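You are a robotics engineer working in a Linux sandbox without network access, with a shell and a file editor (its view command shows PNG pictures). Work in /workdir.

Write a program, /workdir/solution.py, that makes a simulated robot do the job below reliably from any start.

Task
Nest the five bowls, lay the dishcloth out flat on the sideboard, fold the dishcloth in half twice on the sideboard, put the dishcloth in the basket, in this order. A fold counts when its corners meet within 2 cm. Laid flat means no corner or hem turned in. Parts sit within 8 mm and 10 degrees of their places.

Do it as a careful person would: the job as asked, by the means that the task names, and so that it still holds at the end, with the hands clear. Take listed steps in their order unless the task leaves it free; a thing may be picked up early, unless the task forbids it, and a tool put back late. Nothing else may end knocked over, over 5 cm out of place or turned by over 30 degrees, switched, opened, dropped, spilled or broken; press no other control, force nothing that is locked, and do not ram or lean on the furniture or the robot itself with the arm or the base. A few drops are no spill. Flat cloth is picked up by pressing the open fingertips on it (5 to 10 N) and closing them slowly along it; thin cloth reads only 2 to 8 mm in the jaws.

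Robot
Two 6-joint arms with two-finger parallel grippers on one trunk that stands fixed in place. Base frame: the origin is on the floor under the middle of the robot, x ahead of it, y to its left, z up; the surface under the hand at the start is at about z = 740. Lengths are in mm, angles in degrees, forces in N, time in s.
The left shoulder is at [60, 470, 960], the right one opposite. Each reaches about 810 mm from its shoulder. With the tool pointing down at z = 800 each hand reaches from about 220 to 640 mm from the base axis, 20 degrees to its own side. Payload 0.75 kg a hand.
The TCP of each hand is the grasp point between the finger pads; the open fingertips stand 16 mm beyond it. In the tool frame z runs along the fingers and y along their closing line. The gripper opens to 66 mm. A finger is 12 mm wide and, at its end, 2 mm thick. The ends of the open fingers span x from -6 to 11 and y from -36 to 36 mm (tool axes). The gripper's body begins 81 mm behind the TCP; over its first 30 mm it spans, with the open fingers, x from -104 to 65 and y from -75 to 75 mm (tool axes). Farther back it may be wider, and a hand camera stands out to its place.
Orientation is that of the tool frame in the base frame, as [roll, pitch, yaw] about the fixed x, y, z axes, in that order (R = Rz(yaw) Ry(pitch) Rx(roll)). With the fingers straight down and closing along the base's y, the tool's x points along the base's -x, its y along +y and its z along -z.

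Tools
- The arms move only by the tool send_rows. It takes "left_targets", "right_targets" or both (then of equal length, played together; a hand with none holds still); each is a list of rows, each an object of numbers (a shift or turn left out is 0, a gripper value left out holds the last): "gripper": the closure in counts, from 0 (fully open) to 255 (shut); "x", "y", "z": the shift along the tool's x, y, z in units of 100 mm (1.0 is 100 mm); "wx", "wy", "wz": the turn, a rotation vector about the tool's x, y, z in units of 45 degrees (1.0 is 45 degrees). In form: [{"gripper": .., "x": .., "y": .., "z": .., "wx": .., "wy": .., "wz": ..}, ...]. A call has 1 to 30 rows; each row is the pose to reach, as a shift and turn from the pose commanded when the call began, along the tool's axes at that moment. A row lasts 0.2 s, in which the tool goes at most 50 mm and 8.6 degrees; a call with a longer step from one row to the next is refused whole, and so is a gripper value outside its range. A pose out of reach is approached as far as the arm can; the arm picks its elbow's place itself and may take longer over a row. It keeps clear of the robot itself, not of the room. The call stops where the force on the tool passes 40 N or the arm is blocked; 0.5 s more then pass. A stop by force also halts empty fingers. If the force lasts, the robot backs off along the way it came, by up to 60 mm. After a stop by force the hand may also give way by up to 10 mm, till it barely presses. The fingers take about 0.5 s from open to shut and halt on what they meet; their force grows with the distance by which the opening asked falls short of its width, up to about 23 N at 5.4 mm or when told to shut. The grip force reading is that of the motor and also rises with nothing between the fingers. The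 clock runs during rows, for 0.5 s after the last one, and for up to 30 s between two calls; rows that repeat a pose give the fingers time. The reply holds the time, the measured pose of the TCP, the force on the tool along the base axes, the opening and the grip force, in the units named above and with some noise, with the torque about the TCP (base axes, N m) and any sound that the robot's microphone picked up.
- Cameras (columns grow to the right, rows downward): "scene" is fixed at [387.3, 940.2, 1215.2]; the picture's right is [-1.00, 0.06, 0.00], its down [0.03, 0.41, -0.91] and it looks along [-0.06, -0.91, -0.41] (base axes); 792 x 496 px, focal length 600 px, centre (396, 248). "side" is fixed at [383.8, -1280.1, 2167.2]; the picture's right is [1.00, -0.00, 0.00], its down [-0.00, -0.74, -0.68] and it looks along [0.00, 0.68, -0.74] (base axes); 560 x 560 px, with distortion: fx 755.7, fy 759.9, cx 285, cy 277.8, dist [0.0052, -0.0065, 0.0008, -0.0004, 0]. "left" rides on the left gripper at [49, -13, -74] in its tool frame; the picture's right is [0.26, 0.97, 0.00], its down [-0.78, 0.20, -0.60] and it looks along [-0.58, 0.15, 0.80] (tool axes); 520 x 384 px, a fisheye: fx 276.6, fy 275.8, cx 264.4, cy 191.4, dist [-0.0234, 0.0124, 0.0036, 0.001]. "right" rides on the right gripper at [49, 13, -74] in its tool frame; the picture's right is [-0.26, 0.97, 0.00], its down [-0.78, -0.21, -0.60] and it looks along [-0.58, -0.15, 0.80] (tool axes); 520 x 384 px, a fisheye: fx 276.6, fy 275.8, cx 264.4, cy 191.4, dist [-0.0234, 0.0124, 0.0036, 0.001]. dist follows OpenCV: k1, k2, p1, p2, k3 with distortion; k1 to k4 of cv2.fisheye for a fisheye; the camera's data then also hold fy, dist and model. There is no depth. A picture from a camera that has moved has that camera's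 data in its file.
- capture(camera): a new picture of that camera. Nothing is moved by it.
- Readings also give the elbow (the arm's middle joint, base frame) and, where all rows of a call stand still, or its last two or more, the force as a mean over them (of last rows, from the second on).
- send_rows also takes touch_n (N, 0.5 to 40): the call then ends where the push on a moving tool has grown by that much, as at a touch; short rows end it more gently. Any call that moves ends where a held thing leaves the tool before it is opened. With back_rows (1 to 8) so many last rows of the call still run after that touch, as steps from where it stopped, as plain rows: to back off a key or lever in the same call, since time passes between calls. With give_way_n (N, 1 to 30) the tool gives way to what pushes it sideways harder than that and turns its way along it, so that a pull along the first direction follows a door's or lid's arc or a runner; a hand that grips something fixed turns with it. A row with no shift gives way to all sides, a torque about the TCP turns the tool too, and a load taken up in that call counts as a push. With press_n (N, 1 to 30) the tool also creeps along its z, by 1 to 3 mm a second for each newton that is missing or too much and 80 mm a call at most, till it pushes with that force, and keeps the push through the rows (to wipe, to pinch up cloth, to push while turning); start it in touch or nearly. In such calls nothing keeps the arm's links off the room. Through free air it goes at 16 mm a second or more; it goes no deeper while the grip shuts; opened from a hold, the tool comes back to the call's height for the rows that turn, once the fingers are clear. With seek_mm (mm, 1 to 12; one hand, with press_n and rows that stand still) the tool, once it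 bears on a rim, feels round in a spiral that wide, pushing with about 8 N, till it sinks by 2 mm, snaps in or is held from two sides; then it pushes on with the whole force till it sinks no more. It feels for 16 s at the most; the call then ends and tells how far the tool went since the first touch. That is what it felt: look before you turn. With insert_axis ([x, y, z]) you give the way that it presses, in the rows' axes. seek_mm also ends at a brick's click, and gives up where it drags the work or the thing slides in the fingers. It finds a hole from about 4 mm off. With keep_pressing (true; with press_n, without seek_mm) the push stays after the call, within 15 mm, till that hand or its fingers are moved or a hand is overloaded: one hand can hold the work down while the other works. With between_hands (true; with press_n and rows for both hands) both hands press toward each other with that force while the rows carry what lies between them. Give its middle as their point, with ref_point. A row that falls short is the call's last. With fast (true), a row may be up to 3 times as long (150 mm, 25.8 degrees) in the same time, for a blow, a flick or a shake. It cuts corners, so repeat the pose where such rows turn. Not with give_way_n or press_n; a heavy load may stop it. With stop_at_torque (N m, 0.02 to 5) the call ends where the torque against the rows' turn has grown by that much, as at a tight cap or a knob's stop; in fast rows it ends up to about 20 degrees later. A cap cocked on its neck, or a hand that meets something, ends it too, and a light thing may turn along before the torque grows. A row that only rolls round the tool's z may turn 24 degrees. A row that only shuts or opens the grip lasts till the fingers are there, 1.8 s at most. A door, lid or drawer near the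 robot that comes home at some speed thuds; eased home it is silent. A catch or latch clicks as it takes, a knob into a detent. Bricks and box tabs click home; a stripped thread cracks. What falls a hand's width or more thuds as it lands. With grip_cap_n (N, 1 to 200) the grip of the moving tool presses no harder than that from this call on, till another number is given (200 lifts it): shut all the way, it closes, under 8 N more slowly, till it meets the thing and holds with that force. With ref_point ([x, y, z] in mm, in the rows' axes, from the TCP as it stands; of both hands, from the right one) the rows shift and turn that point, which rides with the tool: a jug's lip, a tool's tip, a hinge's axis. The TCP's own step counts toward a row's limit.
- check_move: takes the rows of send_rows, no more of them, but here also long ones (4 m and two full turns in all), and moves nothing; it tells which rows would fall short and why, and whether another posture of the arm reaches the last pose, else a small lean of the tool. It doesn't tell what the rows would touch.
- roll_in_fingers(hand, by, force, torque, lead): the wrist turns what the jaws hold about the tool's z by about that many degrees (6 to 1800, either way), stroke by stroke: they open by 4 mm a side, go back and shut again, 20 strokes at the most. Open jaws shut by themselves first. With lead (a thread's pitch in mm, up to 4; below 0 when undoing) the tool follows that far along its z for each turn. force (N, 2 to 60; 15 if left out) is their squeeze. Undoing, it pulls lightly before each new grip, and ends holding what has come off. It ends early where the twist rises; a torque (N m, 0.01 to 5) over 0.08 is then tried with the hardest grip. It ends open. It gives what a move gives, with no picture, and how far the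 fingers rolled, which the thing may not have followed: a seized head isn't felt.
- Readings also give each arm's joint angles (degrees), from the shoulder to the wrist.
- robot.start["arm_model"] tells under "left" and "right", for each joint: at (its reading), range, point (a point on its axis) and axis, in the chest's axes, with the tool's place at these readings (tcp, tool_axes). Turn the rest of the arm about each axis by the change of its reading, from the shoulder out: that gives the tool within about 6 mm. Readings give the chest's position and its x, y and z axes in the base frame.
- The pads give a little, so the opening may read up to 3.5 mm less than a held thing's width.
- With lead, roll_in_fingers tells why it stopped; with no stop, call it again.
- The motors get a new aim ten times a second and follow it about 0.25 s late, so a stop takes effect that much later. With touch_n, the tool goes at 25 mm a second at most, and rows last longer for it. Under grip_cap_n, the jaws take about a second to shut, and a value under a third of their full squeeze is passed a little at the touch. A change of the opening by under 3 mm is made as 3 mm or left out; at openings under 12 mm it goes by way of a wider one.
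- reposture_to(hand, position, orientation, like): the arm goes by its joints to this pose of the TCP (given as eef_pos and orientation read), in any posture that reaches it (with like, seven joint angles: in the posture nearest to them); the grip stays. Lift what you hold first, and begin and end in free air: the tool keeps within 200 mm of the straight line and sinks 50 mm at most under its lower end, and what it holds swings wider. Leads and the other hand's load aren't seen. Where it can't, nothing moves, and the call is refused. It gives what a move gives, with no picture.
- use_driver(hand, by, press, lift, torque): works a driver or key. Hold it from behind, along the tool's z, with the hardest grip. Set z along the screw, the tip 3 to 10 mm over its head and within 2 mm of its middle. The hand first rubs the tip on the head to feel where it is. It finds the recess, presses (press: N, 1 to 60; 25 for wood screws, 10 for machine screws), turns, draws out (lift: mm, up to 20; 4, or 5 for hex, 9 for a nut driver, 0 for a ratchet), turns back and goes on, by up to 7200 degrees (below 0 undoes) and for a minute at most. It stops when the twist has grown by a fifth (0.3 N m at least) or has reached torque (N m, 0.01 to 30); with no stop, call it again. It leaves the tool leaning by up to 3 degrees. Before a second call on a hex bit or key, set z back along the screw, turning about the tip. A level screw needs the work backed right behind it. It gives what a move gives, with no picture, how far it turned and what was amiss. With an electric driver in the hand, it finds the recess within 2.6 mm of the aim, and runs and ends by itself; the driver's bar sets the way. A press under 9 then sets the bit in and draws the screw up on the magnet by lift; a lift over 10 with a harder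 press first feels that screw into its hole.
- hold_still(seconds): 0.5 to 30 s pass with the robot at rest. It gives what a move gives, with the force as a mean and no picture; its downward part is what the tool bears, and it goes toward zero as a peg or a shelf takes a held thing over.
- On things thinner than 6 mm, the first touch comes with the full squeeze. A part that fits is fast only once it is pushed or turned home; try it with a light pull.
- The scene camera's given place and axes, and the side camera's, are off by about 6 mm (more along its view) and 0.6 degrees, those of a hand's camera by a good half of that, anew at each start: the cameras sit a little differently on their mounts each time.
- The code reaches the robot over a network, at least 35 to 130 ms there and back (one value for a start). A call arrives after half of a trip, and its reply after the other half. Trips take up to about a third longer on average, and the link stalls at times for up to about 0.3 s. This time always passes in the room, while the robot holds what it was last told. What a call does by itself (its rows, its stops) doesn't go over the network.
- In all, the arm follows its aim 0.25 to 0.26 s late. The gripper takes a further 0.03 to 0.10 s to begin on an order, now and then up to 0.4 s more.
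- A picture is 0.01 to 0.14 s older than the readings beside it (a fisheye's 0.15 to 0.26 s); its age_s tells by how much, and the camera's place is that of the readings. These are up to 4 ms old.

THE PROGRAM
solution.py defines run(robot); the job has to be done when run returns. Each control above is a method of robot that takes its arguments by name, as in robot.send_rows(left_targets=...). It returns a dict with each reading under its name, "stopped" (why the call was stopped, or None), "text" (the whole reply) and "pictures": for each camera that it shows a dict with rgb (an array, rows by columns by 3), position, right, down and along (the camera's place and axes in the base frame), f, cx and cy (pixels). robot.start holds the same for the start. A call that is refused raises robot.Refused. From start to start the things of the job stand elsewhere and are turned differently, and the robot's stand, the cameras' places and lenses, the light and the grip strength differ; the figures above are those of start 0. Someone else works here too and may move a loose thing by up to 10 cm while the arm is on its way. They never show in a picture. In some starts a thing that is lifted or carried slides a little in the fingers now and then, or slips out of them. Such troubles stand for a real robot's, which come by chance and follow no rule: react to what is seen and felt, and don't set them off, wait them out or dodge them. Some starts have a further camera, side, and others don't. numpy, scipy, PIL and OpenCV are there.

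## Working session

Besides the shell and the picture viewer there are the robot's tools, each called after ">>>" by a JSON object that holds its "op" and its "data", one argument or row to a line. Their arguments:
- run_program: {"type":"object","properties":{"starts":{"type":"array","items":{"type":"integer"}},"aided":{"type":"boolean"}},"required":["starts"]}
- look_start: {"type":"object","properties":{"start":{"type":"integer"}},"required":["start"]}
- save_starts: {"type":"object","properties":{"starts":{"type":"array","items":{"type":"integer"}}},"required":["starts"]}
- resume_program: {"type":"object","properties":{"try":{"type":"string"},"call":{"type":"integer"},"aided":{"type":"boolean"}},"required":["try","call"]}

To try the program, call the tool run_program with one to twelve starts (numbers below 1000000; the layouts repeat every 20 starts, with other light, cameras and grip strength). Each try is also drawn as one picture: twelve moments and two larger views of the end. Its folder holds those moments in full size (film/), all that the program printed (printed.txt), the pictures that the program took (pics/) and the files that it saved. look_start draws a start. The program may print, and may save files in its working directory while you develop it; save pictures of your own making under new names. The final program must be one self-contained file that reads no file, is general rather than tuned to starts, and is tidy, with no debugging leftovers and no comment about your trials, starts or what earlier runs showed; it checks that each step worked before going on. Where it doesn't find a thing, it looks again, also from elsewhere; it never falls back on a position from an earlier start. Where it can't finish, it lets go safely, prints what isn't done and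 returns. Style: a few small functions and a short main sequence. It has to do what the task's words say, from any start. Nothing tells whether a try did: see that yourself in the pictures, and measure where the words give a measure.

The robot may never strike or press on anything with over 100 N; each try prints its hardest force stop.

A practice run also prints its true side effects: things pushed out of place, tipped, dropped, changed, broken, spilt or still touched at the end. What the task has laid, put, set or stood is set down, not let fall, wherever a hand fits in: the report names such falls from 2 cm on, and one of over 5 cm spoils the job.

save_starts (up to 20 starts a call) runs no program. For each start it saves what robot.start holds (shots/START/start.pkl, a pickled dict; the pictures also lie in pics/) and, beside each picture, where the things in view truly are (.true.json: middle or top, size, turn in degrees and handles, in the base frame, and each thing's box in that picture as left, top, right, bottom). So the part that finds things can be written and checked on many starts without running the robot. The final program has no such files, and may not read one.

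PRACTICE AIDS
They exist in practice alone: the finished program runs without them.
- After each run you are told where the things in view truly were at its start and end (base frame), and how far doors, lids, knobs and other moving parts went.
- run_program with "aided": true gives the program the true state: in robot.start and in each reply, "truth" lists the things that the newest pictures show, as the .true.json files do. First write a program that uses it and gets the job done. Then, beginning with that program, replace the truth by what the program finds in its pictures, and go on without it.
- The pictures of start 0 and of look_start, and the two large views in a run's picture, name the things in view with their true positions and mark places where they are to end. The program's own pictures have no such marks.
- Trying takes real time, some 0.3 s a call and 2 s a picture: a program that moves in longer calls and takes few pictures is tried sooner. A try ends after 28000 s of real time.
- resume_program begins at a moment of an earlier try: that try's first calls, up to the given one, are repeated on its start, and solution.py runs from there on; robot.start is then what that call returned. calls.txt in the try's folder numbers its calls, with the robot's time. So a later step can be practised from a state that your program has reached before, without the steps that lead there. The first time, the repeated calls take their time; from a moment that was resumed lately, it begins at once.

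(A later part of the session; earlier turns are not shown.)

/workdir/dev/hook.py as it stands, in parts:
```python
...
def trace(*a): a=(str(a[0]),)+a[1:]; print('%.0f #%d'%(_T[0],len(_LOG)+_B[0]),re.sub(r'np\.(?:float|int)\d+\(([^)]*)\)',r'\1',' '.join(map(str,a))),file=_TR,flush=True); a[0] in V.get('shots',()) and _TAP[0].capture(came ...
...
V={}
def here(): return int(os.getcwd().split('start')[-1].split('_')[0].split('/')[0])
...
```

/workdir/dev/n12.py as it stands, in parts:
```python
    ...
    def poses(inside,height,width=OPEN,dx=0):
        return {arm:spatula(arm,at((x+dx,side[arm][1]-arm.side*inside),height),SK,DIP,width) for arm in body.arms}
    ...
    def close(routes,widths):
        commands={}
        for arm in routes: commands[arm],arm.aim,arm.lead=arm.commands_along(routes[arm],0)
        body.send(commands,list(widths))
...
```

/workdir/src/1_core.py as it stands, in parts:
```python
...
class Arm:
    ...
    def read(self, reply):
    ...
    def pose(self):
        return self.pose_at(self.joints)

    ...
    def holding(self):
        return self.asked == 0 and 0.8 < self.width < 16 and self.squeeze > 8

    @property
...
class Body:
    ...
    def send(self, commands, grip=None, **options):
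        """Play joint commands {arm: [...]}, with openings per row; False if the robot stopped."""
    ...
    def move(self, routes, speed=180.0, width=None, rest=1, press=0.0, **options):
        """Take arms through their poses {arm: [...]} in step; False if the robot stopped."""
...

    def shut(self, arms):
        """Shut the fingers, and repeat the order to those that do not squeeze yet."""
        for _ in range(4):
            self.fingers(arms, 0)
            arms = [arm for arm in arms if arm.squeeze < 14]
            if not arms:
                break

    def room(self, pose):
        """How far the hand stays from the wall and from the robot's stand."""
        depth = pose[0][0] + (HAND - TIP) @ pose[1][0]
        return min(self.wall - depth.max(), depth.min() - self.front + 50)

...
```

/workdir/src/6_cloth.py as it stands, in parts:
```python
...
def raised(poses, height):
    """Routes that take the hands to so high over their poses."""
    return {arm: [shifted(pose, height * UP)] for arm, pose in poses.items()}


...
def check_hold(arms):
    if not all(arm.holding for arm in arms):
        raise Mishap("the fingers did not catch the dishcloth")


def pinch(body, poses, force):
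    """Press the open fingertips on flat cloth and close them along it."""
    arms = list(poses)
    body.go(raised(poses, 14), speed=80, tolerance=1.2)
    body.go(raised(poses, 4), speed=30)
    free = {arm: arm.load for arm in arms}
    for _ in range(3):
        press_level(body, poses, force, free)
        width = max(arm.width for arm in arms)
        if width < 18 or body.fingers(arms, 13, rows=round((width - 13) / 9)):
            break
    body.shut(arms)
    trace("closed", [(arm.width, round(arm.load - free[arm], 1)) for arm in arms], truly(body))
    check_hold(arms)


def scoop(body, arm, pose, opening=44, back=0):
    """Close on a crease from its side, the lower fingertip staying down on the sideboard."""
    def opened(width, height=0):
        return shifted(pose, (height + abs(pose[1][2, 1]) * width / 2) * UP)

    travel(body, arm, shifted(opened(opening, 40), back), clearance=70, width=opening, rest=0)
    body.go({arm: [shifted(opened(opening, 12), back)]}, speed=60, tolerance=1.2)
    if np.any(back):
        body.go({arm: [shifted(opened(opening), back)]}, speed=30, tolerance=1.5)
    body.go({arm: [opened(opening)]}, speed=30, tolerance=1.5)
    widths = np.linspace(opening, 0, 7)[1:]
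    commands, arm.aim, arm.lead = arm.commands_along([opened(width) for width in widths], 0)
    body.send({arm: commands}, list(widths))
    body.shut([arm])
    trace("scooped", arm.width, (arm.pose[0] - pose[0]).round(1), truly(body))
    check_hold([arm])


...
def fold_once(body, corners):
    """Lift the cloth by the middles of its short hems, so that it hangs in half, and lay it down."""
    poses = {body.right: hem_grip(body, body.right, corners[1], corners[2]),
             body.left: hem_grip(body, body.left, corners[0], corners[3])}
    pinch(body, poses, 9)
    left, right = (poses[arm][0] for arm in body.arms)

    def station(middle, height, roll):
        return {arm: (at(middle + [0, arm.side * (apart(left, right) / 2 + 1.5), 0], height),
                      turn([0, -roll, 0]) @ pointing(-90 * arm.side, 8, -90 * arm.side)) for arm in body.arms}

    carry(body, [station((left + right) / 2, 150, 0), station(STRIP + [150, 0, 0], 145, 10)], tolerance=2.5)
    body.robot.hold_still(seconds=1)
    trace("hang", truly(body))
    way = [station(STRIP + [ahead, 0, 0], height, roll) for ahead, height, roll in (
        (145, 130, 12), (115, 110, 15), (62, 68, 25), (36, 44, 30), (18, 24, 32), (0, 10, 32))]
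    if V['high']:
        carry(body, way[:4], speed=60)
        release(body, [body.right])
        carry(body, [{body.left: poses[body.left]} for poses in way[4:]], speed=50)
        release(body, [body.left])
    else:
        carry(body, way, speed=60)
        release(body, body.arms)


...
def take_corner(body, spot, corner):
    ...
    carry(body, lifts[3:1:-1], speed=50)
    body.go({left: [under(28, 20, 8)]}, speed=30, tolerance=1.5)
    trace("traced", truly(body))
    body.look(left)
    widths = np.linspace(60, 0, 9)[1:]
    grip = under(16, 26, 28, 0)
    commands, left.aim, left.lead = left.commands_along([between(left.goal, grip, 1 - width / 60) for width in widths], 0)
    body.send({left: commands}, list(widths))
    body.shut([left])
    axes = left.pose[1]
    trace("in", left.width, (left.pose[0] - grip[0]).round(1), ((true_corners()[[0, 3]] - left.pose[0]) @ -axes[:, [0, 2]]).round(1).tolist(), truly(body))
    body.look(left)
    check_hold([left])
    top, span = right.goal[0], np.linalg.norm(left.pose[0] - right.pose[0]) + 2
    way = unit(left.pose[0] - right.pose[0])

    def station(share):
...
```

```bash
cd /workdir; python3 - <<'E'
import pickle
log,_=pickle.load(open('/workdir/runs/094_start120/log.pkl','rb'))
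for n,k,r in log[-7:-4]: print(k,r['text'][:900].replace('\n',' | '));print()
log,_=pickle.load(open('/workdir/runs/094_start122/log.pkl','rb'))
for i,(n,k,r) in enumerate(log):
    if i>=230 and n!='capture': print(i+1,r.get('t'),r.get('left_width'),r.get('left_gripper_force'),r.get('right_width'),r.get('right_gripper_force'),r.get('stopped') or '',end=' ; ')
E
sed -n '/checkpoint crease/,$p' runs/094_start122/trace.txt | cut -c1-190; grep -n "" runs/094_start120/calls.txt | tail -8 | cut -c1-300
```

```text
{} t: 329.7 | left_eef_pos: [426.0, 158.0, 765.5] | left_orientation: [-177.3, 13.8, 88.7] | left_force: [1.6, 0.8, 16.3] | left_mean force: [-0.91, 1.46, 15.36] | left_moment: [0.17, 0.07, -0.07] | left_width: 13.3 | left_gripper_force: 1.4 | left_joint angles: [35.1, 38.8, 0.0, 92.4, 18.5, 44.9, -69.3] | left_elbow: [252.0, 335.0, 1157.1] | right_eef_pos: [421.2, -164.0, 758.0] | right_orientation: [178.9, 7.5, -98.5] | right_force: [-2.9, -2.6, 13.5] | right_mean force: [-0.92, -1.66, 14.9] | right_moment: [-0.01, -0.15, -0.05] | right_width: 12.9 | right_gripper_force: 2.2 | right_joint angles: [37.8, 38.7, 0.0, 93.4, 8.7, 43.6, -49.9] | right_elbow: [244.8, -327.2, 1157.2] | left joints allow a turn about the tool's z of: [100.0, -240.0] | right joints allow a turn about the tool's z of: [220.0, -120.0] | chest position: [-0.4, 0.0, 960.1] | chest axes: [[1.0, 0.0, 0.0004], [0.0, 1.0, 0.0], [-0.0004, 0.0, 1.0]]

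{} t: 335.3 | left_eef_pos: [426.2, 157.9, 765.4] | left_orientation: [-177.4, 13.8, 88.4] | left_force: [-1.4, 1.1, 15.0] | left_mean force: [-1.56, 1.42, 14.53] | left_moment: [0.11, -0.13, -0.07] | left_width: 3.9 | left_gripper_force: 2.6 | left_joint angles: [35.1, 38.8, 0.0, 92.3, 18.5, 44.9, -69.6] | left_elbow: [251.7, 335.0, 1156.1] | right_eef_pos: [421.3, -164.0, 757.9] | right_orientation: [178.9, 7.5, -98.5] | right_force: [-1.9, -1.8, 15.3] | right_mean force: [-1.73, -2.6, 14.84] | right_moment: [0.0, -0.1, -0.05] | right_width: 5.5 | right_gripper_force: 4.4 | right_joint angles: [37.8, 38.7, 0.0, 93.3, 8.6, 43.6, -49.8] | right_elbow: [244.8, -327.2, 1157.2] | left joints allow a turn about the tool's z of: [100.0, -240.0] | right joints allow a turn about the tool's z of: [220.0, -120.0] | chest position: [-0.4, 0.0, 960.1] | chest axes: [[1.0, 0.0, 0.0004], [0.0, 1.0, 0.0], [-0.0004, 0.0, 1.0]]

{} t: 336.1 | left_eef_pos: [426.2, 157.9, 765.4] | left_orientation: [-177.3, 13.9, 88.4] | left_force: [-2.0, 2.4, 14.8] | left_mean force: [-1.34, 1.48, 15.01] | left_moment: [0.17, -0.14, -0.05] | left_width: 3.9 | left_gripper_force: 2.3 | left_joint angles: [35.1, 38.8, 0.0, 92.3, 18.5, 44.9, -69.6] | left_elbow: [251.7, 335.0, 1156.1] | right_eef_pos: [421.3, -164.0, 757.9] | right_orientation: [178.9, 7.5, -98.5] | right_force: [-1.6, -2.4, 15.8] | right_mean force: [-1.49, -2.3, 15.29] | right_moment: [-0.01, -0.14, -0.03] | right_width: 5.5 | right_gripper_force: 5.0 | right_joint angles: [37.8, 38.7, 0.0, 93.3, 8.6, 43.6, -49.8] | right_elbow: [244.8, -327.2, 1157.2] | left joints allow a turn about the tool's z of: [100.0, -240.0] | right joints allow a turn about the tool's z of: [220.0, -120.0] | chest position: [-0.4, 0.0, 960.1] | chest axes: [[1.0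, 0.0, 0.0004], [0.0, 1.0, 0.0], [-0.0004, 0.0, 1.0]]

231 324.4 40.7 0.1 40.9 0.1  ; 232 326.2 12.2 0.0 12.8 1.6  ; 233 327.2 2.3 19.5 2.5 20.3  ; 234 330.0 2.3 20.0 2.5 20.2  ; 235 332.4 2.3 20.0 2.5 20.1  ; 236 333.4 2.3 20.0 2.5 19.6  ; 237 335.0 2.3 20.1 2.5 19.8  ; 239 336.2 2.3 20.2 2.5 19.8  ; 240 337.6 2.3 20.3 2.5 20.2  ; 241 339.5 2.3 20.0 2.5 20.0  ; 242 340.9 2.3 20.6 2.5 19.6  ; 243 342.1 2.3 19.3 2.5 19.7  ; 244 343.3 2.3 19.7 2.5 20.0  ; 245 344.3 18.5 0.1 18.5 0.0  ; 246 345.9 18.5 0.2 18.5 0.1  ; 247 349.6 18.5 0.0 18.5 0.0  ; 248 353.6 18.5 0.0 65.7 0.1  ; 250 355.4 18.5 0.0 65.7 0.0  ; 251 357.4 65.7 0.1 65.7 0.1  ; 254 359.8 65.7 0.0 65.7 0.0  ; 255 363.2 65.7 0.1 43.7 0.1  ; 256 364.6 65.7 0.1 43.7 0.1  ; 257 365.6 65.7 0.1 43.7 0.0  ; 258 366.6 65.7 0.1 43.7 0.0  ; 259 367.6 65.7 0.2 43.7 0.0  ; 260 368.6 65.7 0.0 43.7 0.0  ; 261 369.6 65.7 0.1 43.7 0.0  ; 262 371.0 65.7 0.1 43.7 0.0  ; 263 372.0 65.7 0.1 43.7 0.1  ; 264 373.8 65.7 0.1 2.3 20.1  ; 265 374.6 65.7 0.0 2.3 20.1  ; 266 375.8 65.7 0.0 2.3 20.2  ; 267 376.8 65.7 0.0 2.3 19.7  ; 268 377.8 65.7 0.1 2.3 20.7  ; 269 379.0 65.7 0.1 2.3 20.1  ; 270 380.2 65.7 0.0 2.3 18.9  ; 271 381.2 65.7 0.1 2.3 20.8  ; 272 382.2 65.7 0.1 2.3 20.4  ; 273 383.2 65.7 0.1 2.3 20.2  ; 274 385.6 59.8 0.1 2.3 20.0  ; 275 387.0 59.8 0.1 2.3 19.9  ; 276 388.6 59.8 0.1 2.3 20.0  ; 277 389.6 59.8 0.1 2.3 19.8  ; 278 391.1 59.8 0.0 2.3 20.2  ; 279 392.3 59.8 0.1 2.3 20.0  ; 281 394.6 2.7 20.1 2.3 19.9  ; 282 395.5 2.7 20.3 2.3 19.7  ; 285 396.7 2.7 20.0 2.3 19.9  ; 286 397.9 2.7 19.9 2.3 19.8  ; 287 399.3 2.7 20.2 2.3 19.9  ; 288 401.1 2.7 19.7 2.3 20.1  ; 289 402.9 2.7 20.2 2.3 19.5  ; 290 404.8 2.7 20.2 2.3 20.3  ; 291 405.8 2.7 20.4 2.3 19.8  ; 292 406.9 2.7 19.5 2.3 19.9  ; 294 408.8 2.7 19.7 2.3 20.0  ; 295 410.6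 2.7 19.8 2.3 19.5  ; 296 412.0 2.7 20.1 2.3 20.3  ; 297 413.4 2.7 19.8 2.3 20.0  ; 298 414.8 2.7 20.1 2.3 20.1  ; 299 416.4 2.7 20.2 2.3 19.5  ; 300 417.8 2.7 19.7 2.3 20.4  ; 301 419.4 2.7 20.1 2.3 20.0  ; 302 421.0 2.7 20.8 2.3 20.2  ; 303 422.4 2.7 19.7 2.3 19.7  ; 304 423.5 2.7 20.2 2.3 19.5  ; 305 424.5 2.7 19.7 2.3 20.0  ; 306 425.5 2.7 20.1 2.3 19.9  ; 308 427.6 2.7 19.7 2.3 19.6  ; 309 428.6 2.7 20.2 2.3 19.6  ; 310 429.6 2.7 19.7 2.3 20.2  ; 311 431.0 2.7 19.7 2.3 20.3  ; 312 432.0 2.7 20.1 2.3 20.1  ; 313 433.2 2.7 20.6 2.3 20.0  ; 314 434.2 2.7 20.3 18.3 0.1  ; 315 435.8 2.7 20.0 18.3 0.1  ; 316 439.6 2.7 19.6 65.9 0.1  ; 318 441.3 2.7 19.9 3.6 0.0  ; 319 442.3 2.7 20.3 3.6 0.2  ; 320 443.9 2.7 19.7 3.1 0.0  ; 321 445.3 9.2 0.0 3.1 0.0  ; 322 448.9 9.2 0.0 3.1 0.0  ; 323 451.1 9.2 0.0 3.6 0.1  ; 324 453.3 9.2 0.0 3.6 0.0  ; 325 456.9 9.2 0.0 65.9 0.0  ; 327 460.5 9.2 0.0 65.9 0.1  ; 329 463.6 9.2 0.1 39.9 0.0  ; 330 465.0 9.2 0.1 39.9 0.0  ; 331 465.9 9.2 0.0 39.9 0.1  ; 332 466.9 9.2 0.0 39.9 0.0  ; 333 468.3 9.2 0.0 39.9 0.1  ; 334 470.3 9.2 0.1 39.9 0.0  ; 335 471.4 9.2 0.0 39.9 0.0  ; 336 473.2 9.2 0.0 6.5 4.8  ; 337 473.9 9.2 0.1 6.5 5.1  ; 338 474.7 9.2 0.0 6.5 4.9  ; 339 475.5 9.2 0.1 6.5 5.1  ; 340 476.3 9.2 0.0 6.5 5.2  ; 341 478.4 9.2 0.1 6.1 4.4  ; 342 479.6 65.7 0.0 65.9 0.0  ; 375 #265 checkpoint crease | GAPS [-3, -2, 2] [2, 0, 2] NL [473, 136, 741] NR [473, -223, 741] top 758 open 0.51
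383 #273 raised | GAPS [1, -5, 2] [2, 0, 2] NL [464, 138, 747] NR [473, -223, 741] top 856 open 0.43
389 #276 under [-1.  -0.3  0.1] | GAPS [0, -4, 1] [2, 0, 2] NL [467, 137, 751] NR [473, -223, 741] top 860 open 0.42
392 #279 traced | GAPS [0, -4, -1] [2, 0, 2] NL [472, 136, 754] NR [473, -220, 741] top 831 open 0.46
396 #282 in 2.7 [-2.  -0.4 -2.7] [[18.6, 30.0], [17.6, 26.9]] | GAPS [0, -6, 2] [3, 0, 2] NL [481, 132, 771] NR [473, -217, 741] top 831 open 0.47
399 #287 spread 101 | GAPS [-1, -6, 2] [3, 0, 2] NL [467, 135, 871] NR [474, -175, 741] top 877 open 0.45
407 #292 hang [ 350.  198. 1083.] [ 449.  195. 1077.] | GAPS [-2, -7, 1] [2, -8, 0] NL [468, 219, 1096] NR [478, 187, 746] top 1097 open 0.07
407 #293 checkpoint hang | GAPS [-2, -6, 1] [3, -15, 1] NL [468, 218, 1096] NR [478, 188, 746] top 1097 open 0.07
416 #299 turn [448. -81. 878.] | GAPS [-2, -6, 2] [3, -3, -2] NL [467, -54, 892] NR [461, 116, 743] top 909 open 0.33
426 #307 hover [459. 115. 743.] -1 [[2.0, 1.0], [5.0, -2.0]] | SPREAD 84.2 at [465, 102, 781] [[4, -9, 37], [-4, 14, -38], [-1, 11, -40], [2, -15, 40]] top 821 open 0.28
433 #313 low [445.  96. 754.] | SPREAD 30.1 at [462, 118, 756] [[1, 4, 12], [-1, 0, -13], [1, -3, -15], [-1, -1, 15]] top 785 open 0.27
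436 #315 rfree | SPREAD 30.1 at [463, 118, 756] [[1, 4, 12], [-2, 0, -13], [1, -3, -15], [-1, -1, 15]] top 785 open 0.27
444 #320 pinned [-0.  2. -0.] | SPREAD 29.3 at [465, 118, 756] [[0, 5, 12], [-1, -1, -12], [2, -3, -14], [-2, -1, 14]] top 785 open 0.26
449 #322 out | SPREAD 16.1 at [467, 123, 743] [[1, 9, -1], [-3, -5, -1], [0, -7, -2], [3, 3, 3]] top 785 open 0.26
453 #324 checkpoint fold2 | SPREAD 16.1 at [466, 122, 743] [[0, 9, -1], [-2, -4, -1], [0, -7, -2], [2, 3, 3]] top 785 open 0.26
457 #326 basket (array([ 438., -361.,  740.]), 0)
460 #328 OUTLINE [404.  31.] [157. 190.] 2 25962 | SPREAD 16.1 at [466, 122, 743] [[0, 9, -1], [-2, -4, -1], [0, -7, -2], [2, 3, 3]] top 785 open 0.26
476 #340 scooped 6.5 [1.3 2.9 2.8] | SPREAD 16.0 at [466, 123, 743] [[0, 9, -2], [-2, -4, -1], [0, -7, -2], [2, 2, 4]] top 784 open 0.26
476 #340 UNFINISHED the fingers did not catch the dishcloth
239:239 328.0 s send_rows
240:240 329.7 s send_rows
241:241 335.3 s send_rows
242:242 336.1 s send_rows
243:243 336.8 s send_rows
244:244 337.6 s send_rows
245:245 339.5 s send_rows
246:246 341.1 s send_rows
```

```bash
cd /workdir; python3 - <<'E'
import pickle,glob,re
for r in sorted(glob.glob('runs/089_start*')+glob.glob('runs/092_start*')+glob.glob('runs/090_start*')):
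    t=open(r+'/trace.txt').read()
    ms=re.findall(r'#(\d+) scooped',t)
    if len(ms)<2: continue
    log,_=pickle.load(open(r+'/log.pkl','rb')); n=int(ms[-1])
    print(r[5:],' '.join('%.1f:%s/%s'%(x['t']-log[n-1][2]['t'],x['right_width'],x['right_gripper_force']) for _,k,x in log[n-3:n+5] if 't' in x))
print()
for s in range(120,132):
    r='runs/094_start%d'%s;t=open(r+'/trace.txt').read(); n=int(re.findall(r'#(\d+) closed',t)[0]); log,_=pickle.load(open(r+'/log.pkl','rb'))
    print(s,' '.join('%.1f:%s/%s,%s/%s'%(x['t']-log[n-1][2]['t'],x['left_width'],x['left_gripper_force'],x['right_width'],x['right_gripper_force']) for _,k,x in [log[i] for i in (n-5,n-4,n-1,n)] if 't' in x))
E
cat dev/n20.py | head -40; ls runs | grep 093; cat runs/093*/printed.txt | head -40
```

```text
089_start124 -2.8:43.9/0.0 -1.0:6.1/9.9 0.0:5.4/20.9 1.2:3.6/17.3 3.4:3.6/16.8 5.9:3.6/16.4 8.2:3.6/17.0 10.6:3.6/17.2
089_start125 -3.7:44.0/0.2 -1.1:4.2/32.8 0.0:4.2/33.4 1.2:3.4/33.3 3.5:3.4/33.1 5.9:3.4/33.1 8.3:3.4/33.2 10.6:3.4/33.6
089_start126 -2.9:44.1/0.0 -1.1:2.1/25.9 0.0:2.1/25.8 1.2:2.1/25.8 3.6:2.1/25.6 6.1:2.1/26.7 8.5:2.1/25.5 10.7:2.1/25.8
089_start127 -4.2:43.7/0.0 -1.9:8.2/26.8 0.0:5.5/33.2 1.3:3.2/32.4 3.7:3.2/33.3 6.3:3.2/33.4 8.7:3.2/33.1 10.9:3.2/32.9
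089_start128 -2.8:43.9/0.0 -1.0:1.8/33.4 0.0:1.8/33.4 1.2:1.8/32.5 3.6:1.8/32.8 6.1:1.8/33.2 8.5:1.8/33.4 10.7:1.8/33.2
089_start129 -2.8:43.7/0.0 -1.0:2.4/26.3 0.0:2.4/26.2 1.2:2.2/25.7 3.8:2.2/25.9 6.4:2.2/25.6 8.8:2.2/26.1 11.0:2.2/26.4
089_start130 -2.9:44.0/0.1 -1.1:4.1/33.2 0.0:3.8/32.9 1.2:2.4/33.1 3.6:2.4/32.4 6.0:2.4/32.8 8.4:2.4/33.0 10.6:2.4/32.8
089_start131 -3.8:43.9/0.1 -2.0:3.6/30.5 0.0:3.2/29.9 1.2:2.2/29.7 3.7:2.2/29.8 6.3:2.2/30.1 8.9:2.2/29.9 11.1:2.2/30.1
089_start132 -3.8:44.0/0.0 -1.9:3.0/30.8 0.0:3.0/30.7 1.1:3.0/30.8 3.5:3.0/30.9 5.9:3.0/30.9 8.3:3.0/30.9 10.5:3.0/30.9
089_start133 -8.1:43.9/0.0 -5.8:4.3/8.2 0.0:4.2/8.1 1.2:4.0/7.5 3.4:4.0/7.4 5.9:4.0/7.0 8.3:4.0/7.3 10.5:4.0/7.1
089_start134 -3.4:43.9/0.0 -1.0:9.9/33.1 0.0:9.9/32.7 1.3:9.6/31.0 3.5:9.6/31.6 6.0:9.6/31.5 8.5:9.6/31.3 10.8:9.6/31.3
089_start135 -3.3:43.8/0.1 -1.4:4.9/4.2 0.0:4.2/25.9 1.3:3.0/25.6 3.5:3.0/26.2 6.0:3.0/26.4 8.5:3.0/26.0 10.7:3.0/25.5
090_start136 -3.2:40.2/0.1 -1.4:4.3/5.8 0.0:3.5/32.3 1.2:3.1/32.1 3.5:3.1/31.9 6.3:3.1/31.9 8.7:3.1/32.0
090_start137 -3.0:40.0/0.1 -1.2:4.1/23.8 0.0:4.1/24.2 1.4:3.8/24.2 3.6:3.8/24.2 6.0:3.8/23.7 8.4:3.8/24.2
090_start142 -3.2:40.0/0.0 -1.4:6.4/6.8 0.0:4.9/29.8 1.3:3.8/30.0 3.9:3.8/29.9 6.7:3.8/30.3 9.1:3.8/30.1
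090_start143 -2.9:40.0/0.1 -1.0:0.0/25.6 0.0:0.0/25.7 2.2:0.0/25.5 3.5:65.9/0.1
090_start144 -2.8:39.5/0.1 -1.0:2.1/32.9 0.0:2.1/33.2 1.3:1.8/33.0 3.7:2.1/32.7 6.1:2.1/33.3 8.6:2.1/32.6
090_start146 -3.0:39.6/0.1 -1.2:4.8/4.1 0.0:3.8/23.8 1.3:3.1/24.1 3.8:3.1/24.1 6.6:3.1/24.5 9.0:3.1/23.7
092_start124 -2.9:40.0/0.0 -1.1:6.5/7.0 0.0:5.4/19.9 1.2:4.0/15.8 3.4:3.6/14.7 5.8:3.6/14.8 8.3:3.6/15.5 10.5:3.6/14.8
092_start126 -3.8:39.7/0.0 -1.5:9.3/23.2 0.0:8.4/25.2 1.3:3.2/26.2 3.5:3.2/26.2 5.9:3.2/26.0 8.3:3.2/26.2 10.5:3.2/25.8
092_start130 -2.9:40.0/0.0 -1.0:3.8/33.2 0.0:3.8/33.0 1.2:3.2/32.9 3.6:3.2/33.3 6.2:3.2/33.1 8.6:3.2/32.2 10.8:3.2/32.7
092_start131 -4.4:40.0/0.0 -2.1:4.0/29.9 0.0:4.0/30.1 1.3:3.2/30.2 3.5:3.2/29.7 5.9:3.2/29.9 8.3:3.2/30.3 10.5:3.2/29.8
092_start138 -2.8:39.6/0.0 -1.0:5.7/6.3 0.0:4.4/26.9 1.2:3.3/27.2 3.2:3.3/27.2 5.7:3.3/26.6 7.9:3.1/27.0 10.1:3.1/26.5
092_start140 -3.8:39.1/0.0 -2.0:6.5/7.5 0.0:4.8/26.1 1.1:4.1/24.3 3.1:3.7/23.6 5.5:3.7/23.6 7.9:3.7/23.7 10.0:3.7/24.1
092_start141 -3.8:40.0/0.1 -2.0:6.7/8.4 0.0:4.2/22.2 1.7:2.9/33.0 4.1:2.9/33.6 6.7:2.9/32.9 9.1:2.9/32.7 11.2:2.9/33.3
092_start144 -3.4:39.9/0.1 -1.6:3.8/33.1 0.0:3.8/33.2 1.2:3.1/33.3 3.4:3.1/32.4 5.8:3.1/33.2 8.2:3.1/33.3 10.6:3.1/33.0

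120 -7.9:13.3/1.4,12.9/2.2 -2.3:3.9/2.6,5.5/4.4 0.0:3.9/2.4,5.5/4.5 1.9:2.4/25.3,2.4/24.6
121 -7.9:12.2/0.9,12.2/1.8 -2.4:3.4/4.2,3.8/5.5 0.0:3.4/4.7,3.8/4.9 2.1:2.3/33.0,2.3/33.1
122 -5.0:40.9/0.0,40.9/0.1 -3.8:40.9/0.0,40.9/0.1 0.0:2.3/19.5,2.5/20.3 2.8:2.3/20.0,2.5/20.2
123 -8.0:12.5/1.2,11.9/0.9 -2.4:4.3/4.1,3.2/5.0 0.0:4.3/3.8,3.2/4.3 2.0:2.3/33.0,2.9/4.2
124 -8.0:13.3/1.6,13.3/2.1 -2.4:4.3/3.8,5.0/4.9 0.0:4.3/3.8,5.0/5.3 2.0:2.5/23.0,2.5/22.2
125 -7.9:11.5/1.2,12.9/3.1 -2.3:3.1/6.2,5.0/4.5 0.0:3.1/6.7,5.0/4.4 1.9:2.8/5.1,2.0/33.0
126 -8.0:12.7/1.9,12.9/1.2 -2.4:2.5/26.2,5.1/3.9 0.0:2.5/25.8,5.1/3.3 2.7:2.5/26.1,4.8/2.9
127 -7.9:12.2/1.2,11.8/1.3 -2.3:3.6/4.4,3.4/6.0 0.0:3.6/4.1,3.4/6.7 2.1:2.3/32.9,2.9/3.6
128 -8.0:12.2/1.7,12.4/0.7 -2.4:3.6/5.3,4.3/5.4 0.0:3.6/4.5,4.3/5.7 2.0:2.2/32.8,2.2/32.8
129 -8.2:12.5/2.1,13.0/2.2 -2.6:2.4/25.9,5.3/3.6 0.0:2.4/26.3,5.3/4.1 2.5:2.4/26.3,5.3/3.6
130 -7.9:12.7/3.2,12.7/2.8 -2.3:5.1/4.9,5.1/6.2 0.0:4.9/4.9,5.1/5.9 2.0:2.2/33.1,2.2/33.2
131 -8.1:11.9/0.8,12.6/2.3 -2.5:4.0/5.6,4.7/4.4 0.0:4.0/5.5,4.7/4.1 2.3:2.2/30.6,2.2/30.0
def vary(robot):
    k=here()
    V.update(way=k//2%2,dx=11,dy=8,shots=('hang','low','traced','in','spread'),deep=20,low=4,lean=45,open=40,back=30)
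    trace('V',dict(way=V['way']))
093_start136
```

```bash
cd /workdir; ls -t dev | head -8; cat runs/093_start136/trace.txt | cut -c1-200 | head -40; ls runs/093_start136; grep -n -A14 "def shut_slowly" src_091/*.py | cut -d- -f3-; grep -n -B2 -A3 "shut_slowly(" src_091/6_cloth.py | head -50
```

```text
n21.py
t18.py
t17.py
pl.py
pin.py
tail.py
n20.py
t16.py
A 1.8s 0.0/0.0 f24/25 |1.2| 0.7s 0.0/0.0 f24/24 |0| 0.8s 0.0/0.0 f24/24 |4| 0.9s 3.9/3.9 f0/0 |2| 1.8s 1.2/1.2 f0/0 |8| 1.0s 8.2/8.2 f0/0 |6.5| 0.7s 8.2/8.2 f0/0
A 2.0s 0.0/0.0 f24/25
A 1.8s 0.0/0.0 f25/25
A 1.8s 0.0/0.0 f26/22
A 1.6s 0.0/0.0 f22/24
A 1.7s 0.0/0.0 f26/25
A 1.5s 0.0/0.0 f25/24
B 2.0s 0.0/0.0 f23/24 |1.2| 0.7s 0.0/0.0 f23/25 |0| 0.8s 0.0/0.0 f24/25 |4| 0.9s 3.9/3.9 f0/0 |2| 1.8s 1.2/2.0 f0/0 |8| 0.9s 8.2/7.8 f0/0 |6.5| 0.8s 8.2/7.8 f0/0
B 1.9s 0.0/0.0 f24/25
B 1.9s 0.0/0.0 f24/25
B 2.8s 0.0/0.0 f25/25
B 2.1s 0.0/0.0 f25/25
B 2.1s 0.0/0.0 f24/23
B 2.0s 0.0/0.0 f25/25
calls.txt
film
film.png
pics
printed.txt
solution.py
trace.txt
src_091/6_cloth.py:91:def shut_slowly(body, arms):
    """Shut the fingers at 40 mm a second."""
    for _ in range(3):
        if body.fingers(arms, 0, rows=max(2, round(max(arm.width for arm in arms) / 8))):
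            break


def check_hold(arms):
    if not all(arm.holding for arm in arms):
        raise Mishap("the fingers did not catch the dishcloth")


def pinch(body, poses, force):
    """Press the open fingertips on flat cloth and close them along it."""
    arms = list(poses)
89-
90-
91:def shut_slowly(body, arms):
92-    """Shut the fingers at 40 mm a second."""
93-    for _ in range(3):
94-        if body.fingers(arms, 0, rows=max(2, round(max(arm.width for arm in arms) / 8))):
--
129-    commands, arm.aim, arm.lead = arm.commands_along([opened(width) for width in widths], 0)
130-    body.send({arm: commands}, list(widths))
131:    shut_slowly(body, [arm])
132-    trace("scooped", arm.width, (arm.pose[0] - pose[0]).round(1), truly(body))
133-    check_hold([arm])
134-
--
238-    body.go({left: [(grip - 30 * axes[:, 2], axes)]}, speed=60, rest=0)
239-    body.go({left: [(grip, axes)]}, speed=40, tolerance=1.5)
240:    shut_slowly(body, [left])
241-    trace("in", left.width, (left.pose[0] - grip).round(1), ((true_corners()[[0, 3]] - left.pose[0]) @ -axes[:, [0, 2]]).round(1).tolist(), truly(body))
242-    check_hold([left])
243-    span = np.linalg.norm(grip - top)
```

```bash
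cd /workdir; python3 - <<'E'
import pickle,glob,re
for r in sorted(glob.glob('runs/089_start*')+glob.glob('runs/092_start*')+glob.glob('runs/090_start*')):
    t=open(r+'/trace.txt').read()
    ms=re.findall(r'#(\d+) closed',t)
    if len(ms)<1: continue
    log,_=pickle.load(open(r+'/log.pkl','rb')); n=int(ms[0]); p=int(re.findall(r'#(\d+) press',t)[0])
    g=re.search(r'checkpoint fold1 \| GAPS (\[.*?\] \[.*?\])',t)
    print(r[5:8],r[-3:],' '.join('%.1f:%s/%d,%s/%d%s'%(x['t']-log[p-1][2]['t'],x['left_width'],x['left_gripper_force'],x['right_width'],x['right_gripper_force'],'*' if x['stopped'] else '') for _,k,x in log[p:n+2] if 't' in x),g[1].replace(' ','') if g else '')
E
grep -h -A4 " press " runs/092_start136/trace.txt runs/092_start146/trace.txt | cut -c1-260
```

```text
089 124 2.2:2.5/14,2.5/16 5.2:2.5/14,2.5/16 7.4:2.5/14,2.5/16 [2,-7,2][-1,6,2]
089 125 7.3:7.0/7,2.5/23 8.3:7.0/7,2.5/24 9.2:7.0/7,2.5/24 11.4:3.4/1,3.4/0* 14.4:3.4/0,3.4/0 16.5:3.4/0,3.4/0 [4,-5,1][-2,-5,1]
089 126 6.7:2.9/10,2.5/15 9.5:2.7/10,2.5/15 11.7:2.7/10,2.5/15 [10,-7,1][2,0,2]
089 127 2.8:2.5/23,2.3/32 5.6:2.3/22,2.3/32 7.8:2.3/22,2.3/31 [0,0,2][1,2,1]
089 128 2.4:2.2/32,2.2/33 5.2:2.2/33,2.2/32 7.7:2.2/32,2.2/32 [0,1,2][1,2,1]
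089 129 7.2:2.4/26,7.2/4 8.1:2.4/26,7.2/4 10.2:2.4/26,2.2/26 13.1:2.4/25,1.9/26 15.3:2.4/25,2.2/25 [1,2,2][1,3,1]
089 130 7.1:7.0/5,2.7/25 8.1:7.0/5,2.7/25 9.1:7.0/5,2.7/25 15.9:2.2/33,4.6/4 18.7:2.2/33,2.4/33 20.9:2.2/33,2.4/32 [5,3,2][23,4,0]
089 131 7.2:2.2/30,7.2/2 8.2:2.2/30,7.2/3 9.2:2.2/30,7.2/3 16.3:2.2/30,2.9/2 19.3:2.2/29,2.9/3 21.5:2.2/29,2.9/4 [1,0,2][-1,4,2]
089 132 2.4:11.8/0,8.1/0* 3.9:7.8/0,8.1/0 4.9:7.4/0,8.1/0 6.2:2.2/31,2.2/31 9.0:2.2/31,2.2/30 11.2:2.2/30,2.2/31 [2,0,1][1,2,1]
089 133 2.5:2.3/29,2.3/28 5.3:2.3/28,2.3/27 7.5:2.3/29,2.3/28 [0,1,2][2,2,1]
089 134 7.5:2.6/17,2.3/33 10.4:2.6/16,2.0/32 12.6:2.6/16,2.0/32 [1,1,2][3,5,1]
089 135 2.8:2.3/22,2.5/16 5.7:2.3/22,2.5/17 7.9:2.3/22,2.5/16 [1,1,2][2,4,1]
090 136 2.5:2.0/31,2.3/21 5.3:2.0/31,2.3/22 7.5:2.0/31,2.3/21 [35,-9,0][-3,-5,1]
090 137 7.4:2.7/9,2.3/24 10.2:2.5/9,2.3/23 12.5:2.5/9,2.3/23 [3,-2,1][2,1,1]
090 139 1.9:16.8/0,15.7/0* 2.8:16.8/0,15.7/0 3.8:16.8/0,15.7/0 5.2:2.4/31,2.1/27 7.9:2.4/31,2.1/27 10.1:2.1/31,2.1/27 [2,-1,2][2,3,1]
090 140 2.6:2.4/26,2.0/25 5.4:2.4/26,2.0/24 7.6:2.4/26,2.0/24 [1,-1,2][-8,0,2]
090 141 2.8:2.6/25,2.2/31 5.6:2.2/26,2.2/31 8.1:2.2/25,2.2/31 [3,-3,1][2,1,1]
090 142 2.2:2.3/29,2.3/29 5.0:2.3/30,2.3/29 7.2:2.3/30,2.3/29 [0,-1,2][1,0,2]
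090 143 7.3:2.2/32,7.4/3 8.3:2.2/32,7.3/3 10.8:2.2/33,2.1/22 13.8:2.2/32,2.1/22 16.0:2.2/33,2.1/22 [4,0,2][-3,-1,2]
090 144 7.2:7.7/4,2.4/32 8.2:7.7/4,2.4/32 9.2:7.7/5,2.4/32 10.2:7.7/5,2.4/32 20.8:7.7/4,2.4/33 21.8:7.7/4,2.4/32 32.4:7.7/5,2.4/32 35.2:2.1/26,2.1/33 37.4:2.1/25,2.1/33 [3,-1,1][13,2,1]
090 145 2.4:2.3/32,2.3/31 5.2:2.3/32,2.3/32 7.4:2.3/31,2.3/31 [4,-2,1][1,3,1]
090 146 6.7:6.0/6,5.6/4 8.1:2.1/24,5.6/5 9.1:2.0/23,2.3/16 12.0:2.0/24,2.2/17 14.2:2.0/23,2.2/17 [27,-1,0][1,0,2]
090 147 2.4:8.2/0,11.5/0* 3.9:8.2/0,7.7/2 4.9:8.2/0,7.7/1 6.0:2.2/32,1.9/32 8.8:2.2/31,1.9/31 11.0:2.2/31,1.9/32 [3,1,2][-5,-1,2]
092 124 6.8:2.5/23,5.0/2 [3,-3,1][2,3,1]
092 125 2.0:16.0/0,16.0/0* 3.0:16.0/0,16.0/0 4.3:2.2/32,2.0/33 [2,1,2][3,4,1]
092 126 2.7:2.5/25,2.5/25 [2,-1,1][2,1,1]
092 127 7.2:2.3/32,7.0/4 8.2:2.3/33,7.0/4 14.0:2.3/32,2.5/14 [1,1,2][8,5,1]
092 130 7.0:2.2/33,2.4/33 [1,-1,1][1,2,1]
092 131 7.2:2.2/29,6.5/3 8.7:2.2/29,2.2/27 9.7:2.2/30,2.2/28 10.7:2.2/30,2.2/28 11.7:2.2/29,2.2/27 [3,2,2][4,5,1]
092 136 7.2:7.8/6,7.0/4 8.1:7.8/6,7.0/4 9.4:4.7/0,4.3/0* 
092 138 2.6:2.4/24,2.2/22 [0,3,2][5,6,1]
092 140 2.6:2.4/28,2.4/26 [1,1,2][-1,5,2]
092 141 2.6:2.2/32,2.2/33 [3,-1,1][1,2,1]
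092 144 2.2:2.4/22,2.4/27 [6,-7,2][1,1,2]
092 146 7.1:2.5/16,7.6/4 8.1:2.5/16,7.5/4 9.3:3.6/1,4.1/0* 
315 #230 press [([-2.0, -1.0, -2.8], 11.8, 0.16), ([1.7, 0.3, 1.8], 11.3, 0.05)]
323 #232 press [([-1.4, -1.6, -2.9], 8.5, 0.16), ([2.4, -1.0, 1.8], 13.2, 0.24)]
325 #233 !! send_rows stopped in row 1 (right hand): the held thing left the tool; the commanded pose is now the measured one
325 #233 closed [(4.3, 1.4), (4.7, 1.9)] | [[305, 194, 743], [289, -167, 741], [521, -169, 741], [532, 190, 741]] top 758 open 0.86
334 #241 hang | [[319, 185, 744], [317, -175, 741], [489, -190, 741], [514, 168, 741]] top 777 open 0.71
342 #249 low [[6.5, 0.0, 5.9], [0.3, 0.3, 1.2]] | [[319, 185, 744], [317, -175, 741], [489, -190, 741], [514, 168, 741]] top 777 open 0.71
--
322 #233 press [([-3.7, 0.3, -1.4], 14.1, 0.12), ([1.8, -0.8, 0.6], 8.2, 0.21)]
330 #235 press [([-4.4, 0.8, -1.3], 10.9, -0.09), ([1.5, -1.3, 0.6], 13.6, 0.11)]
331 #236 !! send_rows stopped in row 1 (right hand): the held thing left the tool; the commanded pose is now the measured one
331 #236 closed [(4.1, -1.1), (3.6, 3.4)] | [[297, 186, 744], [295, -175, 741], [517, -174, 741], [530, 185, 741]] top 757 open 0.87
340 #243 hang | [[527, 162, 772], [296, -75, 741], [509, -109, 741], [545, 151, 776]] top 897 open 0.42
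347 #251 low [[5.3, -3.8, 2.9], [6.4, 5.5, 2.7]] | [[459, 158, 741], [296, -77, 741], [509, -109, 741], [449, 172, 750]] top 795 open 0.46
```

```bash
cd /workdir
python3 - <<'E'
s=open('src/1_core.py').read()
s=s.replace(" and self.squeeze > 8\n","\n")
a=s.index("    def shut(self, arms):"); b=s.index("    def room(")
s=s[:a]+'''    def tighten(self, arms):
        """Give fingers that have halted early, on cloth that yields, a new order to shut."""
        for arm in arms:
            for _ in range(3):
                if arm.squeeze < 8:
                    self.send({arm: [arm.command] * 2}, [3.3 if arm.width > 4 else 0, 0])

'''+s[b:]
open('src/1_core.py','w').write(s)
s=open('src/6_cloth.py').read()
a=s.index("        width = max(arm.width for arm in arms)\n        if width < 18"); b=s.index("    check_hold(arms)\n\n\ndef scoop")
s=s[:a]+'''        widths = [width for width in V['steps'] if width < min(arm.width for arm in arms) - 4] + [0]
        if body.send({arm: [arm.command] * len(widths) for arm in arms}, widths):
            break
    trace("closed", [(arm.width, arm.squeeze, round(arm.load - free[arm], 1)) for arm in arms])
    if min(arm.squeeze for arm in arms) < 8:
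        body.move(raised(poses, 3), rest=3)
        trace("eased", [(arm.width, arm.squeeze, round(arm.load - free[arm], 1), round(arm.pose[0][2] - poses[arm][0][2], 1)) for arm in arms])
        body.tighten(arms)
        trace("tight", [(arm.width, arm.squeeze) for arm in arms])
'''+s[b:]
s=s.replace("body.shut([arm])","body.tighten([arm])").replace("body.shut([left])","body.tighten([left])")
s=s.replace("pinch(body, poses, 9)","pinch(body, poses, V['force'])")
open('src/6_cloth.py','w').write(s)
E
cat > dev/n21.py <<'E'
def vary(robot):
    k=here(); b=k//2%2
    V.update(high=k%2,hang=3,roll=-3,force=(9,7)[b],steps=((33,25,16,8),(34,27,20))[b],shots=('hang','in','crease'),deep=20,low=4,lean=45,open=40,back=30)
    trace('V',dict(high=V['high'],force=V['force']))
E
grep -n "shut(" src/*.py; sh dev/build.sh n21.py
```

```text
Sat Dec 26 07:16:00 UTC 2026
```

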